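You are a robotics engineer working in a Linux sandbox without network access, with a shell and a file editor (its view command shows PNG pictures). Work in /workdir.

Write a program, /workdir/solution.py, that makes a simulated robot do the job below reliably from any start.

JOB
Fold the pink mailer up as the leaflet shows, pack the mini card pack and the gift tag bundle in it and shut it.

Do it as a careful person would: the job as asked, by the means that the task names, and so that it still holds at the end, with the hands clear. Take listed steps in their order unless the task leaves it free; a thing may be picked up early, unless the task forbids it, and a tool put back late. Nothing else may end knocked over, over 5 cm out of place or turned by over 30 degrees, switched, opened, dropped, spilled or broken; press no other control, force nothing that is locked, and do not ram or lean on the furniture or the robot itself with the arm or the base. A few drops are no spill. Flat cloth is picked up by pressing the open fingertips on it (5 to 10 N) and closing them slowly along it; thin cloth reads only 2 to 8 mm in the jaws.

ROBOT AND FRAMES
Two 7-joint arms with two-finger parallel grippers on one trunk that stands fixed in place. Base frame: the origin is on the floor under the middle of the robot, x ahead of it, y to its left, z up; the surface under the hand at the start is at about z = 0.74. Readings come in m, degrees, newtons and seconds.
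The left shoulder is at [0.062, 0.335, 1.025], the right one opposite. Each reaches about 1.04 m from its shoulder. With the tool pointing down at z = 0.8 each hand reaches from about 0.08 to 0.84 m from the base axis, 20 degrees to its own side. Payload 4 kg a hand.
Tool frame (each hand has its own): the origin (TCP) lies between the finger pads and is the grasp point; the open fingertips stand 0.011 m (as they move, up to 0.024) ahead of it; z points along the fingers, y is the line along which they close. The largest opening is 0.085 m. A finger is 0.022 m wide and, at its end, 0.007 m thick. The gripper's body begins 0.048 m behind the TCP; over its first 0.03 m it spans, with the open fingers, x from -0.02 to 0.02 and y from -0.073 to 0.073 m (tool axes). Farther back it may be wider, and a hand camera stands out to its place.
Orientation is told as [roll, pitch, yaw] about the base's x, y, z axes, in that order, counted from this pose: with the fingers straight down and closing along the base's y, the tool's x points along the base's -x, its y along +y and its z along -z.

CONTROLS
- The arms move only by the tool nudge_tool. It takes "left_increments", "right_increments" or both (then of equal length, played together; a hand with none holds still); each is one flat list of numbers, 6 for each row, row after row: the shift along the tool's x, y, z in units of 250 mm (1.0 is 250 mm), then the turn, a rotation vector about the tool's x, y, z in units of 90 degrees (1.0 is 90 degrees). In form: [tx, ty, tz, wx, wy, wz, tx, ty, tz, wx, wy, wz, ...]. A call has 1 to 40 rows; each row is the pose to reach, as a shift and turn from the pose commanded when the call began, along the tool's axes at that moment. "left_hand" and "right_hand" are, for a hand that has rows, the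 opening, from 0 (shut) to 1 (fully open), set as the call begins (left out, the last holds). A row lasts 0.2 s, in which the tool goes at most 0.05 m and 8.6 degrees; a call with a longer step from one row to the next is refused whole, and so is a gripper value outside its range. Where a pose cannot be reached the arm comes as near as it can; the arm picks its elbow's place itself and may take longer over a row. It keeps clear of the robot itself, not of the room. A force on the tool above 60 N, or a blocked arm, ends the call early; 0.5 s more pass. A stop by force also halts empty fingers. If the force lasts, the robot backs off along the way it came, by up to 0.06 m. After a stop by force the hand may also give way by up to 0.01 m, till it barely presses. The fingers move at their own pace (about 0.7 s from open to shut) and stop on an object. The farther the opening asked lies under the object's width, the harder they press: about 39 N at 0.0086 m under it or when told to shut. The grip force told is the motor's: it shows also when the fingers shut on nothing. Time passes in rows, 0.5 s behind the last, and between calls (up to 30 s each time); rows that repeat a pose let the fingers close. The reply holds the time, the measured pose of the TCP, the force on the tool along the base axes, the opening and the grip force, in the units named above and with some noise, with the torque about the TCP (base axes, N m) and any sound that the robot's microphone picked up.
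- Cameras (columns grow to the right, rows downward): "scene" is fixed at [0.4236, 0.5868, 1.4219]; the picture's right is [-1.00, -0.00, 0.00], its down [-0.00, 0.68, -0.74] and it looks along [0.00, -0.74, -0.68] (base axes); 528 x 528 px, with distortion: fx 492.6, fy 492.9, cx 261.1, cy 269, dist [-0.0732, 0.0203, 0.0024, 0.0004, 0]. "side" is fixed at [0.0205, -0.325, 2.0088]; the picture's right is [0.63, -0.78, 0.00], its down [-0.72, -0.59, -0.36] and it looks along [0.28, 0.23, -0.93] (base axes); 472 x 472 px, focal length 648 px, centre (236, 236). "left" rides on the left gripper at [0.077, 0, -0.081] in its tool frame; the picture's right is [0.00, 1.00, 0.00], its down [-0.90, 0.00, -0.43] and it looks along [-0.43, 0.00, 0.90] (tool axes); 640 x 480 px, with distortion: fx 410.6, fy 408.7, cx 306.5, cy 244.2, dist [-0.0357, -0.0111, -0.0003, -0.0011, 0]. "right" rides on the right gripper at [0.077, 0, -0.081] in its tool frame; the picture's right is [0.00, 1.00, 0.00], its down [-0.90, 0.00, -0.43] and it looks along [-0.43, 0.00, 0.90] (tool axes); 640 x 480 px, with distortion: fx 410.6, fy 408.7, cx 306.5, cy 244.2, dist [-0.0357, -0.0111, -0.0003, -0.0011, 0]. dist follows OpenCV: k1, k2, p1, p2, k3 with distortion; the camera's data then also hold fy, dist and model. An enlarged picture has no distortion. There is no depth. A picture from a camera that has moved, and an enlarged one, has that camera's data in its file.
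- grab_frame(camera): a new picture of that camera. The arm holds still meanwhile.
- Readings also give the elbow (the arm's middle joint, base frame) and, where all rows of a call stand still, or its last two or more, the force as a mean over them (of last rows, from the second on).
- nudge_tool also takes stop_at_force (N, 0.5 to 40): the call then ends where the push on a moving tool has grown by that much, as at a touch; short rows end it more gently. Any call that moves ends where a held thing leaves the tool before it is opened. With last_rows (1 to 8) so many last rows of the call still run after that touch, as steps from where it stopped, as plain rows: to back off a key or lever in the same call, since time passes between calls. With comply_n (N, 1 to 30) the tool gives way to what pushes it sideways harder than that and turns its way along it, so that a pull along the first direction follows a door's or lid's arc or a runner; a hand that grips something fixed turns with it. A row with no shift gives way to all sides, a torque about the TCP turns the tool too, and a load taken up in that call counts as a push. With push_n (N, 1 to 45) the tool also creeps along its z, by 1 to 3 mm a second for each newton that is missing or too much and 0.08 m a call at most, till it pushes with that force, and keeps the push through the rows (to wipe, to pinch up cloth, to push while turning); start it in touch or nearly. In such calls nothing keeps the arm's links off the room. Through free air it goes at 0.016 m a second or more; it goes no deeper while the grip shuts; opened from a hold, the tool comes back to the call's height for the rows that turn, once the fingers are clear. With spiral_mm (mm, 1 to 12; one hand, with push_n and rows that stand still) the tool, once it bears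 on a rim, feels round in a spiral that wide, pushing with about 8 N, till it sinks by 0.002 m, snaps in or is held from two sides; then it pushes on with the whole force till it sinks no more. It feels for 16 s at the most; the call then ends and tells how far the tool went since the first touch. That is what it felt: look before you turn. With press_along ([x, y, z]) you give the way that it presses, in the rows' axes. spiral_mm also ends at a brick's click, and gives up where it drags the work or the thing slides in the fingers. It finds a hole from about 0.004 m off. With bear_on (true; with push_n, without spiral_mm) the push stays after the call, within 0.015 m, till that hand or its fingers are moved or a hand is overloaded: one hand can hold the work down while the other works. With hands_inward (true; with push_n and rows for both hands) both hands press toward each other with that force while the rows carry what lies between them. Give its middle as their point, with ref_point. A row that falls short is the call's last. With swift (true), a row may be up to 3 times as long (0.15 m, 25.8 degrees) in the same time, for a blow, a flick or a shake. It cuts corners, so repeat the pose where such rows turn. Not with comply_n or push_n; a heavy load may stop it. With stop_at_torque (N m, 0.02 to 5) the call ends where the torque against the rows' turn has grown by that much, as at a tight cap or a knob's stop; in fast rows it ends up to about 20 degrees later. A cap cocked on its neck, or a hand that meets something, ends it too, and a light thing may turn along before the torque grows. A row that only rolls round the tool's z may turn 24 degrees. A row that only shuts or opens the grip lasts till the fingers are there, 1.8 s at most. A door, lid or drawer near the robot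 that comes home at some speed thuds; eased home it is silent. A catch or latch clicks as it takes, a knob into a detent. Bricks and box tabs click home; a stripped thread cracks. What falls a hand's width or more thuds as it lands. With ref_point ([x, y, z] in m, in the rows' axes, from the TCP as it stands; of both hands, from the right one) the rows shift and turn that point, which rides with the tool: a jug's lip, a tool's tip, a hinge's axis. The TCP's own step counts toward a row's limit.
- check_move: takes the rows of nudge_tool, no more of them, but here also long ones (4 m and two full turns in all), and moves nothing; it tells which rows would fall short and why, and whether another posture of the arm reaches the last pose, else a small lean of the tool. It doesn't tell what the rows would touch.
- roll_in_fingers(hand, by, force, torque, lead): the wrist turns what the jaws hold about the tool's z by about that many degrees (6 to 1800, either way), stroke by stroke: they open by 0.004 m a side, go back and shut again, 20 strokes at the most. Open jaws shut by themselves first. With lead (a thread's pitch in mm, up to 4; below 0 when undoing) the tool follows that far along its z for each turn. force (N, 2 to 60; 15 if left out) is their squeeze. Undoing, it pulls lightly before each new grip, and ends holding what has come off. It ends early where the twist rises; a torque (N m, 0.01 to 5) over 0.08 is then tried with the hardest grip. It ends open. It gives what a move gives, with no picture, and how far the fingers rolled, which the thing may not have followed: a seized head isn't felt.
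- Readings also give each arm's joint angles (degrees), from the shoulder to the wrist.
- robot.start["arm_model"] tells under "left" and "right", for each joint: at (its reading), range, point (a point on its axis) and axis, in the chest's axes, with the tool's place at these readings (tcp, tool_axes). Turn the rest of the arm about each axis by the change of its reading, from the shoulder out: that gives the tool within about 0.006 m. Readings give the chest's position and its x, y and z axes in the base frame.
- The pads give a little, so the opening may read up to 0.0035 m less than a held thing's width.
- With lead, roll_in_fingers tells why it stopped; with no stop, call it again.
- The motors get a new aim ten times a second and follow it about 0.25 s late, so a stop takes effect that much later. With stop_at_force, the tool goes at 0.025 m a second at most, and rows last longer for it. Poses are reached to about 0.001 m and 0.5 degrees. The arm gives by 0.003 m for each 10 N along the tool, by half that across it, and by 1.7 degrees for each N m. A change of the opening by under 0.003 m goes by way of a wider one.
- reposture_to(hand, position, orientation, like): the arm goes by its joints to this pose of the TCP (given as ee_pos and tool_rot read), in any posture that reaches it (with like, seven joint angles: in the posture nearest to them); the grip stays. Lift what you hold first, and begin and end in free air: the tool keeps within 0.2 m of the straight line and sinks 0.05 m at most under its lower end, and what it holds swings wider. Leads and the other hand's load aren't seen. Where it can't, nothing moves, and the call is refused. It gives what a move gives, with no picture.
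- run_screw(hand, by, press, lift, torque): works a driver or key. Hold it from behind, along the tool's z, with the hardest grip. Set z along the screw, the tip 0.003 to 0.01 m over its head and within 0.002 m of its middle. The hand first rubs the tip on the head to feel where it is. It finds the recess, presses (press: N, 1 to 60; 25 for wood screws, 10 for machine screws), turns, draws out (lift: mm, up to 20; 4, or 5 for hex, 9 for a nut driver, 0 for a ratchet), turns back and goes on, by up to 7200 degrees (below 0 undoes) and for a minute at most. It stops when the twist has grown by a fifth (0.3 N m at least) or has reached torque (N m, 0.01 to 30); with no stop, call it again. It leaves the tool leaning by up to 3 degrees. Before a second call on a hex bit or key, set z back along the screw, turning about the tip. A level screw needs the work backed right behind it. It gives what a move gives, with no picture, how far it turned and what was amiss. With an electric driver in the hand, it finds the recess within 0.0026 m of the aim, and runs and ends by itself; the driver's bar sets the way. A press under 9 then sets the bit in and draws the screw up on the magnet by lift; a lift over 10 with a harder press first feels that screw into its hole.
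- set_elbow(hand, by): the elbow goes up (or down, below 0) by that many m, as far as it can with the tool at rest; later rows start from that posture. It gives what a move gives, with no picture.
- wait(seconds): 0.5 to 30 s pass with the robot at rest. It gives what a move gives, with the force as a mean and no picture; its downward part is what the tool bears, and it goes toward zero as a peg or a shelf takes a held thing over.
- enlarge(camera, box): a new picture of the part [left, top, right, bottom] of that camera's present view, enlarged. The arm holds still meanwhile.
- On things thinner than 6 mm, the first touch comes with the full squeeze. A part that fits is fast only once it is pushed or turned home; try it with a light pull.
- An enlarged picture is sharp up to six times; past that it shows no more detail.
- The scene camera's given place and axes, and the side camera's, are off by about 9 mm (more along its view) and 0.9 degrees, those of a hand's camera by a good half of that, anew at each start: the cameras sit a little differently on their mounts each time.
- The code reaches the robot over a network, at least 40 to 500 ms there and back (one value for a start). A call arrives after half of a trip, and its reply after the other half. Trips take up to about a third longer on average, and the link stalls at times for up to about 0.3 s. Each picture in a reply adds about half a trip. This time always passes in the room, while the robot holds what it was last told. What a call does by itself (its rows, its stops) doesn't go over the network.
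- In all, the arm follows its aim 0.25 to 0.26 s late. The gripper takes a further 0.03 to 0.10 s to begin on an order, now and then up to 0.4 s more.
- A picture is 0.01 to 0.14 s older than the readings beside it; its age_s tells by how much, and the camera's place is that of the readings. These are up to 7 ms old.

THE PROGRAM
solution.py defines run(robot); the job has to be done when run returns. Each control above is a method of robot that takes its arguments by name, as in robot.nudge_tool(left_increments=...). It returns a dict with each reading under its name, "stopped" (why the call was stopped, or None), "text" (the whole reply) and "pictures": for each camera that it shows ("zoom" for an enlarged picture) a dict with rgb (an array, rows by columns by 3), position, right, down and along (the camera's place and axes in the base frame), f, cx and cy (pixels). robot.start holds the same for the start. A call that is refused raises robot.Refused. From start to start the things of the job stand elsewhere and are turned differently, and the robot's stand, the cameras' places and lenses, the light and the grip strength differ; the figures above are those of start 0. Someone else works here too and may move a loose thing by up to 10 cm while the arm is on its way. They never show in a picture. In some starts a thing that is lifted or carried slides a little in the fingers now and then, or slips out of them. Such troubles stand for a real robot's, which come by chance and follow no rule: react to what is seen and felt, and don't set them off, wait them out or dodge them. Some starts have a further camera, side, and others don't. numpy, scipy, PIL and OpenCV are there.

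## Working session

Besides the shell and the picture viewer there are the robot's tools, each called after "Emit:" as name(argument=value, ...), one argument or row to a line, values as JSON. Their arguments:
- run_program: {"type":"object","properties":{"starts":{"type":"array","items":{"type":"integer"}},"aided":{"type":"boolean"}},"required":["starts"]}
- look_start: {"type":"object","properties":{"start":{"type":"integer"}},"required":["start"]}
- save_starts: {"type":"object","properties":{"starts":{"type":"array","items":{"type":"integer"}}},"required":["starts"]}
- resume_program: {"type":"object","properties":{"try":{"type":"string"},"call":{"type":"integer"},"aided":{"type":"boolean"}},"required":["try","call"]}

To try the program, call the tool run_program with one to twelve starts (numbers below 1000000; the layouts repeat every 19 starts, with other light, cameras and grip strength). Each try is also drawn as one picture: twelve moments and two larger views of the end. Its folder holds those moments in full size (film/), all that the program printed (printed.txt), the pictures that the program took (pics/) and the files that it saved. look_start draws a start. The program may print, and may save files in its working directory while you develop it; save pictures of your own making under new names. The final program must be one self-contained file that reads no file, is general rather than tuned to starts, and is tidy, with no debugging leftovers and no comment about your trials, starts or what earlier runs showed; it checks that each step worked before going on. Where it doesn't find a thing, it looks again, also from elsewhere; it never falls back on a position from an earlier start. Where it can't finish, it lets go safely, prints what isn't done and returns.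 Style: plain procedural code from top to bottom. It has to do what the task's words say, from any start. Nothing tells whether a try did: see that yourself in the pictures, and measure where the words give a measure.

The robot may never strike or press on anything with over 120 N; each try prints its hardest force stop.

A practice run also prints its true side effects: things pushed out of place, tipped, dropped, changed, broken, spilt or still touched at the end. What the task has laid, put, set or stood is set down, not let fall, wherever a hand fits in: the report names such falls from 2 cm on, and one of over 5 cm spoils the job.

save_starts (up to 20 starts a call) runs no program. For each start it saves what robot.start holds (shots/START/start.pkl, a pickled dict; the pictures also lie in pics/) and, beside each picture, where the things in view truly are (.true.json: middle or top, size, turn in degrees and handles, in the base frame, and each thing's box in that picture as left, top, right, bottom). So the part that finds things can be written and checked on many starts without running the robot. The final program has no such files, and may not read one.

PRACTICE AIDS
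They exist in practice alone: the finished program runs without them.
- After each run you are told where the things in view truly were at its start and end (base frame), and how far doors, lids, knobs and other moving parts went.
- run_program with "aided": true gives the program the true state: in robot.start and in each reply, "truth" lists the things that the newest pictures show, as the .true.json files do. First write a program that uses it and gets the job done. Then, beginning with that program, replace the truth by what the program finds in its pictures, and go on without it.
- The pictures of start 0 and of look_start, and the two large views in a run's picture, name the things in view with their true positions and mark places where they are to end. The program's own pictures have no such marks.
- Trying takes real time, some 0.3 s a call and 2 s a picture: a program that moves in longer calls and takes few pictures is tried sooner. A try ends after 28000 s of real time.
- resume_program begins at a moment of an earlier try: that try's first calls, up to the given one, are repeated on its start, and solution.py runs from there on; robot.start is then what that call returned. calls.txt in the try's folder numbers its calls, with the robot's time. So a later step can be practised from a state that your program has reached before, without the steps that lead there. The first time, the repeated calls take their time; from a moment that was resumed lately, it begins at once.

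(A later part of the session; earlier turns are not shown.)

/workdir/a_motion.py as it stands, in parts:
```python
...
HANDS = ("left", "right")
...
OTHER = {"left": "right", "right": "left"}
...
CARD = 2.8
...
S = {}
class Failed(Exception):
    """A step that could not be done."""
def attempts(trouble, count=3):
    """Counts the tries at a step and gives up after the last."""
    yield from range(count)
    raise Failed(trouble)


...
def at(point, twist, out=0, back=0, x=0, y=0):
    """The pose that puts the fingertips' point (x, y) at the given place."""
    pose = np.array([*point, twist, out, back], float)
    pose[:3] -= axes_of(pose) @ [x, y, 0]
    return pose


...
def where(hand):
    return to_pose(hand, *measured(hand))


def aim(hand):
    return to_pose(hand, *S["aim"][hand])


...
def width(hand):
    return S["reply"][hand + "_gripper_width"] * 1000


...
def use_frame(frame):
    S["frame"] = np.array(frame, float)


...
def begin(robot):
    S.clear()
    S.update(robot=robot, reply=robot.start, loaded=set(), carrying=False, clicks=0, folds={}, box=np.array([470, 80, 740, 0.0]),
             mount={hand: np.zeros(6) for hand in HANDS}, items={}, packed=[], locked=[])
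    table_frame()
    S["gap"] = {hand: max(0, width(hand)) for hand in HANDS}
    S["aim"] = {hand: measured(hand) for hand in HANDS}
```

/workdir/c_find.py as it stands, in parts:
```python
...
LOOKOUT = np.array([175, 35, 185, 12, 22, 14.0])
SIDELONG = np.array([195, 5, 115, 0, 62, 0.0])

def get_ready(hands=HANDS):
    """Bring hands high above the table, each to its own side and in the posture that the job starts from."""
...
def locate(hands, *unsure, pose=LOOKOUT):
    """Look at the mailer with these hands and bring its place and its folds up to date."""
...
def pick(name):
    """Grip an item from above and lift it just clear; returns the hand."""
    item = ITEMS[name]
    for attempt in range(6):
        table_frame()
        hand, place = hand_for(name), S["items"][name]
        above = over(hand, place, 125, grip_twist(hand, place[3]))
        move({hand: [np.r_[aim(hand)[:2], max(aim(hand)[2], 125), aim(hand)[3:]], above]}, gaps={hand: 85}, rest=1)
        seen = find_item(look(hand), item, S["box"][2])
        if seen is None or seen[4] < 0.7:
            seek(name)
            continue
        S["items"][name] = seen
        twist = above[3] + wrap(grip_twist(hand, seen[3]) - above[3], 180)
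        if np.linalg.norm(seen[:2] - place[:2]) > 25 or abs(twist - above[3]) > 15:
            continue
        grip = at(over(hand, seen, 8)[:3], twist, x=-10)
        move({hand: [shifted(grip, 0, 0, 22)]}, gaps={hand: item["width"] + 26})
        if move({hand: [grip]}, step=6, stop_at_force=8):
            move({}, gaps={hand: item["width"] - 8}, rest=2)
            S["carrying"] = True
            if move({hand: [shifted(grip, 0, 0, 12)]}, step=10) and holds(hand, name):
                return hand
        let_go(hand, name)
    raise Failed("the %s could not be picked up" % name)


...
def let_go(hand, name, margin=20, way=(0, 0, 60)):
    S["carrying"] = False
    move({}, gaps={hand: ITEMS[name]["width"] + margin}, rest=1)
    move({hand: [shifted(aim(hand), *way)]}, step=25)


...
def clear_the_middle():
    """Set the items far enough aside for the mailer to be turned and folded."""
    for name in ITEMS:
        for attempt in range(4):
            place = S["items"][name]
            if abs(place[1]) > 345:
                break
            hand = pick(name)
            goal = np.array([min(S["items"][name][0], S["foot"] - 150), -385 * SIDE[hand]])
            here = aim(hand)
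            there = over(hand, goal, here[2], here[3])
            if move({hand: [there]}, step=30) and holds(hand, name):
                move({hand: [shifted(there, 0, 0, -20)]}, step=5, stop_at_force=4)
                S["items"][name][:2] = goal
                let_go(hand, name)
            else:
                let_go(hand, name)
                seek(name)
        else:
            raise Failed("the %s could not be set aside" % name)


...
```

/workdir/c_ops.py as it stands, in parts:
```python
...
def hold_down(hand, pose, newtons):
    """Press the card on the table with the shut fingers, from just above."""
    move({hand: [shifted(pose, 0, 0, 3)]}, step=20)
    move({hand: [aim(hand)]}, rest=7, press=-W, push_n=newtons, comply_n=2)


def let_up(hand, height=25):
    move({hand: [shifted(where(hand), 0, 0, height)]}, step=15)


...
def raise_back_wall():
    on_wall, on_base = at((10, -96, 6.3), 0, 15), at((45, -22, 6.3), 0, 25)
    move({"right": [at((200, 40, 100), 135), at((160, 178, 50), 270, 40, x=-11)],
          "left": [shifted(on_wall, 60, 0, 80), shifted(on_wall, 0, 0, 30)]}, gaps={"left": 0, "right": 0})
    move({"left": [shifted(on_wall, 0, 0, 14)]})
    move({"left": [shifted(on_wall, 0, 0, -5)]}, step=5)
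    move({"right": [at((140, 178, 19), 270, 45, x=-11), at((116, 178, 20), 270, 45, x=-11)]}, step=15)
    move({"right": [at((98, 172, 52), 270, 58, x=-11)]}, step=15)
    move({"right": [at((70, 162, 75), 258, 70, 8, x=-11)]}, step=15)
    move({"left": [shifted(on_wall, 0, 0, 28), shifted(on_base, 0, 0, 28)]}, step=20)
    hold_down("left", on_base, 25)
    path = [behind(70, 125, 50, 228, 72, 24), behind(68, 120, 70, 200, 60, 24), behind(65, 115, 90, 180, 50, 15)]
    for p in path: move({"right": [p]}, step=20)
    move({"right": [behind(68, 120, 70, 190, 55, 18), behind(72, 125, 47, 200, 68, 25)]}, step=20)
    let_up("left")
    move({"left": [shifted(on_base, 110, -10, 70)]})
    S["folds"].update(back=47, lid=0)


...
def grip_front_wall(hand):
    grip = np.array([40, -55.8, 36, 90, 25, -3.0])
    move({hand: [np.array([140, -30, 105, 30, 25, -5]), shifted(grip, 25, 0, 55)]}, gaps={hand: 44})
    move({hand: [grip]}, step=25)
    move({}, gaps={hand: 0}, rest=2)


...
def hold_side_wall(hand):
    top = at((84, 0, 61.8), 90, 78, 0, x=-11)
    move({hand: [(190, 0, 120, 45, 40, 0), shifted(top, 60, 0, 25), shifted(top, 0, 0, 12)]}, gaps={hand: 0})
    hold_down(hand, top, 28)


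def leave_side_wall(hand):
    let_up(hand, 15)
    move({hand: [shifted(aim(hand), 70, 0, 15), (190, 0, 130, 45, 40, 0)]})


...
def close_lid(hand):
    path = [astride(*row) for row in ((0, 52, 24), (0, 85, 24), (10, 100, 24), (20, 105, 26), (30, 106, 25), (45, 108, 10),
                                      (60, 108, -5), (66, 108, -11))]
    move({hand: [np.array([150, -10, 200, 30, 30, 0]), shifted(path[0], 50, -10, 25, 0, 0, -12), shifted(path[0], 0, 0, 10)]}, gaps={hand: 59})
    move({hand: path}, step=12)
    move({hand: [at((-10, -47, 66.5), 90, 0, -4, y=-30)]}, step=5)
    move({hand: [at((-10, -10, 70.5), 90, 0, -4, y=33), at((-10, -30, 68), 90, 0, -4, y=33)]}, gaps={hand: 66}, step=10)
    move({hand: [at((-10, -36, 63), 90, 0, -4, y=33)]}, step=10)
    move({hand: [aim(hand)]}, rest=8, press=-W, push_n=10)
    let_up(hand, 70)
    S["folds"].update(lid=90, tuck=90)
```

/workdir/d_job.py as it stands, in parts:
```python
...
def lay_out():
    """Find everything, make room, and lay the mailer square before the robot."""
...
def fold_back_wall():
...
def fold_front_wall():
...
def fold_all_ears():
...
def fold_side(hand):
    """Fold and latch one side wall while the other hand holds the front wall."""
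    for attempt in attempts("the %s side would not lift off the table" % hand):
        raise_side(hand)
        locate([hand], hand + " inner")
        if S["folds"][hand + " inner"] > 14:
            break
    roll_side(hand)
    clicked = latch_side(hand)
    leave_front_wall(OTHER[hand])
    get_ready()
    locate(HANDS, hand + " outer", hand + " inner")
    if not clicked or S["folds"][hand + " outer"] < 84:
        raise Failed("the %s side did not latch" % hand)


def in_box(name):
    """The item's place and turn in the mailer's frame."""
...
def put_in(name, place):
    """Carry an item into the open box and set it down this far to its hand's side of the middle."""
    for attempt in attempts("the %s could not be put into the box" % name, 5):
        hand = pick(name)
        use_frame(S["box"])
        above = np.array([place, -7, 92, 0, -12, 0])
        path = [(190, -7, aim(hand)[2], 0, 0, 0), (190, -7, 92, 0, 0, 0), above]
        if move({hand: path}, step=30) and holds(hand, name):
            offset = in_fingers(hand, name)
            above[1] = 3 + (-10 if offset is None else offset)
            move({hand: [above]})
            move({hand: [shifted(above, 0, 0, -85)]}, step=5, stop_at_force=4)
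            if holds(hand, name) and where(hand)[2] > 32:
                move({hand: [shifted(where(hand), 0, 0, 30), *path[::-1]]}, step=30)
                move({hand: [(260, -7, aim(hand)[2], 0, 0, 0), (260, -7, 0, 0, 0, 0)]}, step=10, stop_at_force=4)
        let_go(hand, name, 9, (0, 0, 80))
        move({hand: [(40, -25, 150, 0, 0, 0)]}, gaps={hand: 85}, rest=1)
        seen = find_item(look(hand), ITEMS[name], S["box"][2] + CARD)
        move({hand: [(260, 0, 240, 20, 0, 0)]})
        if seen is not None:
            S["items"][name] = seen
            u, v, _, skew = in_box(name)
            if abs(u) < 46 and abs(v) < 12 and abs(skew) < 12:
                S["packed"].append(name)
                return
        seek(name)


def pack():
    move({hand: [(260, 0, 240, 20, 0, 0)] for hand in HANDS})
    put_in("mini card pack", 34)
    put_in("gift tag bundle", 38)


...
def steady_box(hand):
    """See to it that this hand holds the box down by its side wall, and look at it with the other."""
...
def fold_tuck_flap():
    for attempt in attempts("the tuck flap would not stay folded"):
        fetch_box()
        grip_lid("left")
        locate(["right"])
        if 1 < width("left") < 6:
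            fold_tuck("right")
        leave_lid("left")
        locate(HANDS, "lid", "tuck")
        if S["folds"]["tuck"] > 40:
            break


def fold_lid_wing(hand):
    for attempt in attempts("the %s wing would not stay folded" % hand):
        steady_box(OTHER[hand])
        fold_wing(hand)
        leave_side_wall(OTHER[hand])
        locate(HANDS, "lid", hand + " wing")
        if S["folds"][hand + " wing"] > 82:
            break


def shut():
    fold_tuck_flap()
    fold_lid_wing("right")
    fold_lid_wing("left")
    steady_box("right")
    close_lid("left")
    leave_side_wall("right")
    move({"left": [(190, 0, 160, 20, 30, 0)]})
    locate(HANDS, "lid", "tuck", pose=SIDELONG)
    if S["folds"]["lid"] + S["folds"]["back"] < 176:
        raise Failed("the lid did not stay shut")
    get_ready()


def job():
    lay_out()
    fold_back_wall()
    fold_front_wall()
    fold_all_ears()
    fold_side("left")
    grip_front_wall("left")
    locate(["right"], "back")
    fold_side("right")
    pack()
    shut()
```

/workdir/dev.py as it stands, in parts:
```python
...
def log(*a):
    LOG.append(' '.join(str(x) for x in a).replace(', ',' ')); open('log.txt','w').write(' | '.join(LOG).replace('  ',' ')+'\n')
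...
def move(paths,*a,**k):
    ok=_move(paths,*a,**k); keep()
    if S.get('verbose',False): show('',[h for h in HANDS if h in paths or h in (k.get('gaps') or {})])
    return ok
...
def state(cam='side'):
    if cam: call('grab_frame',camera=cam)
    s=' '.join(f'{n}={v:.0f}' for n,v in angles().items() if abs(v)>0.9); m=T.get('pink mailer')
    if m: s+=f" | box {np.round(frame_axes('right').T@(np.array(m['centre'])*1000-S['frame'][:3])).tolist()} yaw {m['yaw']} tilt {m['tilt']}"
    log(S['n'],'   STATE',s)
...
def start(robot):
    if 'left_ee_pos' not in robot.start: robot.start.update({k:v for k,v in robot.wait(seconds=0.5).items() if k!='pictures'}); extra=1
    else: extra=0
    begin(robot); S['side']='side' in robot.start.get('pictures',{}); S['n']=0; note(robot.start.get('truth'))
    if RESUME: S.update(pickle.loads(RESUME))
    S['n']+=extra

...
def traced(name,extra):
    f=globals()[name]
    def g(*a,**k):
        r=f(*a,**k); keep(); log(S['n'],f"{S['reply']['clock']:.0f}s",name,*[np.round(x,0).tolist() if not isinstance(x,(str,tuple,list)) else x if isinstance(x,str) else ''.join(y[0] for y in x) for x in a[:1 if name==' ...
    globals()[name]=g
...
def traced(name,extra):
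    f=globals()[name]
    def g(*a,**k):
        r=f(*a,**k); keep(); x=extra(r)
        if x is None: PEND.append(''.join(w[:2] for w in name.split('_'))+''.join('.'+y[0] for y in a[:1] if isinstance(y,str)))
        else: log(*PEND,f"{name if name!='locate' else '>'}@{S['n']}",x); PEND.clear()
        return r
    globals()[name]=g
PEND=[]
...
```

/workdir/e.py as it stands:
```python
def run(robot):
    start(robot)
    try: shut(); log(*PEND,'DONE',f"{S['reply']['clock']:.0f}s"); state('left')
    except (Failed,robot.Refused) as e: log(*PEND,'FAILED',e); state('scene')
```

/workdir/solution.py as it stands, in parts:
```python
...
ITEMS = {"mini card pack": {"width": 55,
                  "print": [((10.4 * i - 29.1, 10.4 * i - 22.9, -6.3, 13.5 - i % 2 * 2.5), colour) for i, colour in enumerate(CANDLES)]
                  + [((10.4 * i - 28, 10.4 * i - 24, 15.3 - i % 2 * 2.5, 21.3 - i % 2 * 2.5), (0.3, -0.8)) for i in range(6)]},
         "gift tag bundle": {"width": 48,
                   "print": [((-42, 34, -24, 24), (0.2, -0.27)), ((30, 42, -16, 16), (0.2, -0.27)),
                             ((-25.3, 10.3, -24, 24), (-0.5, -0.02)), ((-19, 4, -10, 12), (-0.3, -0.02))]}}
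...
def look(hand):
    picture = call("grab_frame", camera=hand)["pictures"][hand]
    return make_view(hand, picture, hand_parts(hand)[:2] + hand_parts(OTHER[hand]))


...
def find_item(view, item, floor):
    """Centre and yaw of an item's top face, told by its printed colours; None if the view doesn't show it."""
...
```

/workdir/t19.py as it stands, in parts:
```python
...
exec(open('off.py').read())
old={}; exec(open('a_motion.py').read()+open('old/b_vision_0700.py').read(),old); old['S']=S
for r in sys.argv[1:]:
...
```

View /workdir/v/a.png

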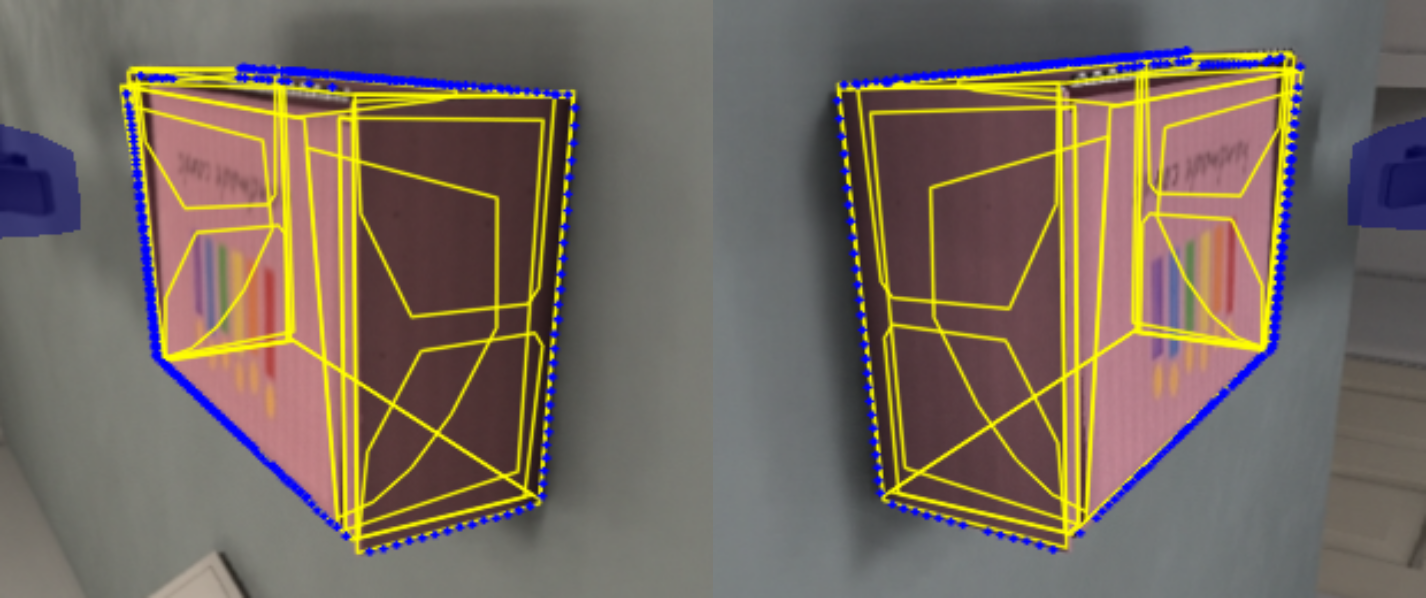

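```bash
cd /workdir && python3 - <<'E'
s=open('c_ops.py').read()
a=s.index("    move({hand: [at((-10, -36, 63), 90, 0, -4, y=33)]}, step=10)")
s=s[:a]+'''    S["folds"].update(lid=90, tuck=90)
    S["locked"] += ["tuck", "left wing", "right wing"]


def press_lid(hand):
    """Push the lid home; tell whether it sank below the rim of the box."""
    if aim(hand)[2] > 90:
        move({hand: [(100, -30, 150, 60, 15, 0), at((-10, -36, 95), 90, 0, -4, y=33)]}, gaps={hand: 66})
    move({hand: [at((-10, -36, 63), 90, 0, -4, y=33)]}, step=10)
    move({hand: [aim(hand)]}, rest=8, press=-W, push_n=10)
    depth = where(hand)[2]
    let_up(hand, 70)
    move({hand: [(190, 0, 160, 20, 30, 0)]})
    return depth < 57
'''
s=s.replace("hold_down(hand, top, 28)","hold_down(hand, top, 36)")
s=s.replace("    for p in path: move({\"right\": [p]}, step=20)\n","    for pose in path:\n        move({\"right\": [pose]}, step=20)\n")
open('c_ops.py','w').write(s)

s=open('c_find.py').read()
s=s.replace("SIDELONG = ","AT_LID = np.array([200, 35, 220, 12, 42, 14.0])\nASIDE = np.array([260, 0, 240, 20, 0, 0.0])\nSIDELONG = ")
s=s.replace('S["carrying"] = True','S["carrying"] = hand').replace('S["carrying"] = False','S["carrying"] = None')
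open('c_find.py','w').write(s)
s=open('a_motion.py').read()
s=s.replace("carrying=False","carrying=None")
open('a_motion.py','w').write(s)

s=open('d_job.py').read()
s=s.replace('''        raise Failed("the %s side did not latch" % hand)
''','''        raise Failed("the %s side did not latch" % hand)
    S["folds"].update({hand + " outer": 90, hand + " inner": 88})
    S["locked"] += [hand + " outer", hand + " inner"]
''')
s=s.replace('''        hand = pick(name)
        use_frame(S["box"])
''','''        hand = pick(name)
        locate([OTHER[hand]], "back")
        move({OTHER[hand]: [ASIDE]})
''')
s=s.replace('''        move({hand: [(40, -25, 150, 0, 0, 0)]}, gaps={hand: 85}, rest=1)
        seen = find_item(look(hand), ITEMS[name], S["box"][2] + CARD)
        move({hand: [(260, 0, 240, 20, 0, 0)]})
''','''        locate([hand], "back")
        move({hand: [(40, -25, 150, 0, 0, 0)]}, rest=1)
        seen = find_item(look(hand), ITEMS[name], S["box"][2] + CARD)
        move({hand: [ASIDE]})
''')
s=s.replace("    move({hand: [(260, 0, 240, 20, 0, 0)] for hand in HANDS})","    move({hand: [ASIDE] for hand in HANDS})")
s=s.replace('''locate(HANDS, "lid", "tuck")
        if S["folds"]["tuck"] > 40:''','''locate(HANDS, "lid", "tuck", pose=AT_LID)
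        if S["folds"]["tuck"] > 40:''')
s=s.replace('''S["folds"][hand + " wing"] > 82:''','''S["folds"][hand + " wing"] > 85 - 3 * attempt:''')
a=s.index('def shut()')
s=s[:a]+'''def shut():
    fold_tuck_flap()
    fold_lid_wing("right")
    fold_lid_wing("left")
    steady_box("right")
    close_lid("left")
    for attempt in attempts("the lid did not stay shut"):
        home = press_lid("left")
        if not attempt:
            leave_side_wall("right")
        locate(HANDS, "lid", pose=SIDELONG)
        if home and S["folds"]["lid"] + S["folds"]["back"] > 173:
            break


def stand_back():
    """Set down what is carried, let go of the mailer and take both hands away."""
    carrier, S["carrying"] = S["carrying"], None
    if carrier:
        move({carrier: [np.r_[aim(carrier)[:2], 0, aim(carrier)[3:]]]}, step=10, stop_at_force=4)
    move({}, gaps={hand: min(85, max(0, width(hand)) + 20) for hand in HANDS})
    get_ready()


def job():
    lay_out()
    fold_back_wall()
    fold_front_wall()
    fold_all_ears()
    fold_side("left")
    grip_front_wall("left")
    locate(["right"], "back")
    fold_side("right")
    pack()
    shut()
'''
open('d_job.py','w').write(s)
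s=open('dev.py').read()
s+="traced('press_lid',lambda r:str(r))\n"
open('dev.py','w').write(s)
open('e_full.py','w').write('''def run(robot):
    start(robot)
    try: job(); log(*PEND,'DONE',f"{S['reply']['clock']:.0f}s")
    except (Failed,robot.Refused) as e: log(*PEND,'FAILED',e); state('scene')
    stand_back(); state('left')
''')
E
grep -n "260, 0, 240" *.py | grep -v solution; cp e_full.py e.py; ./mk; python3 -m pyflakes solution.py 2>/dev/null | head
```

```text
c_find.py:9:ASIDE = np.array([260, 0, 240, 20, 0, 0.0])
```

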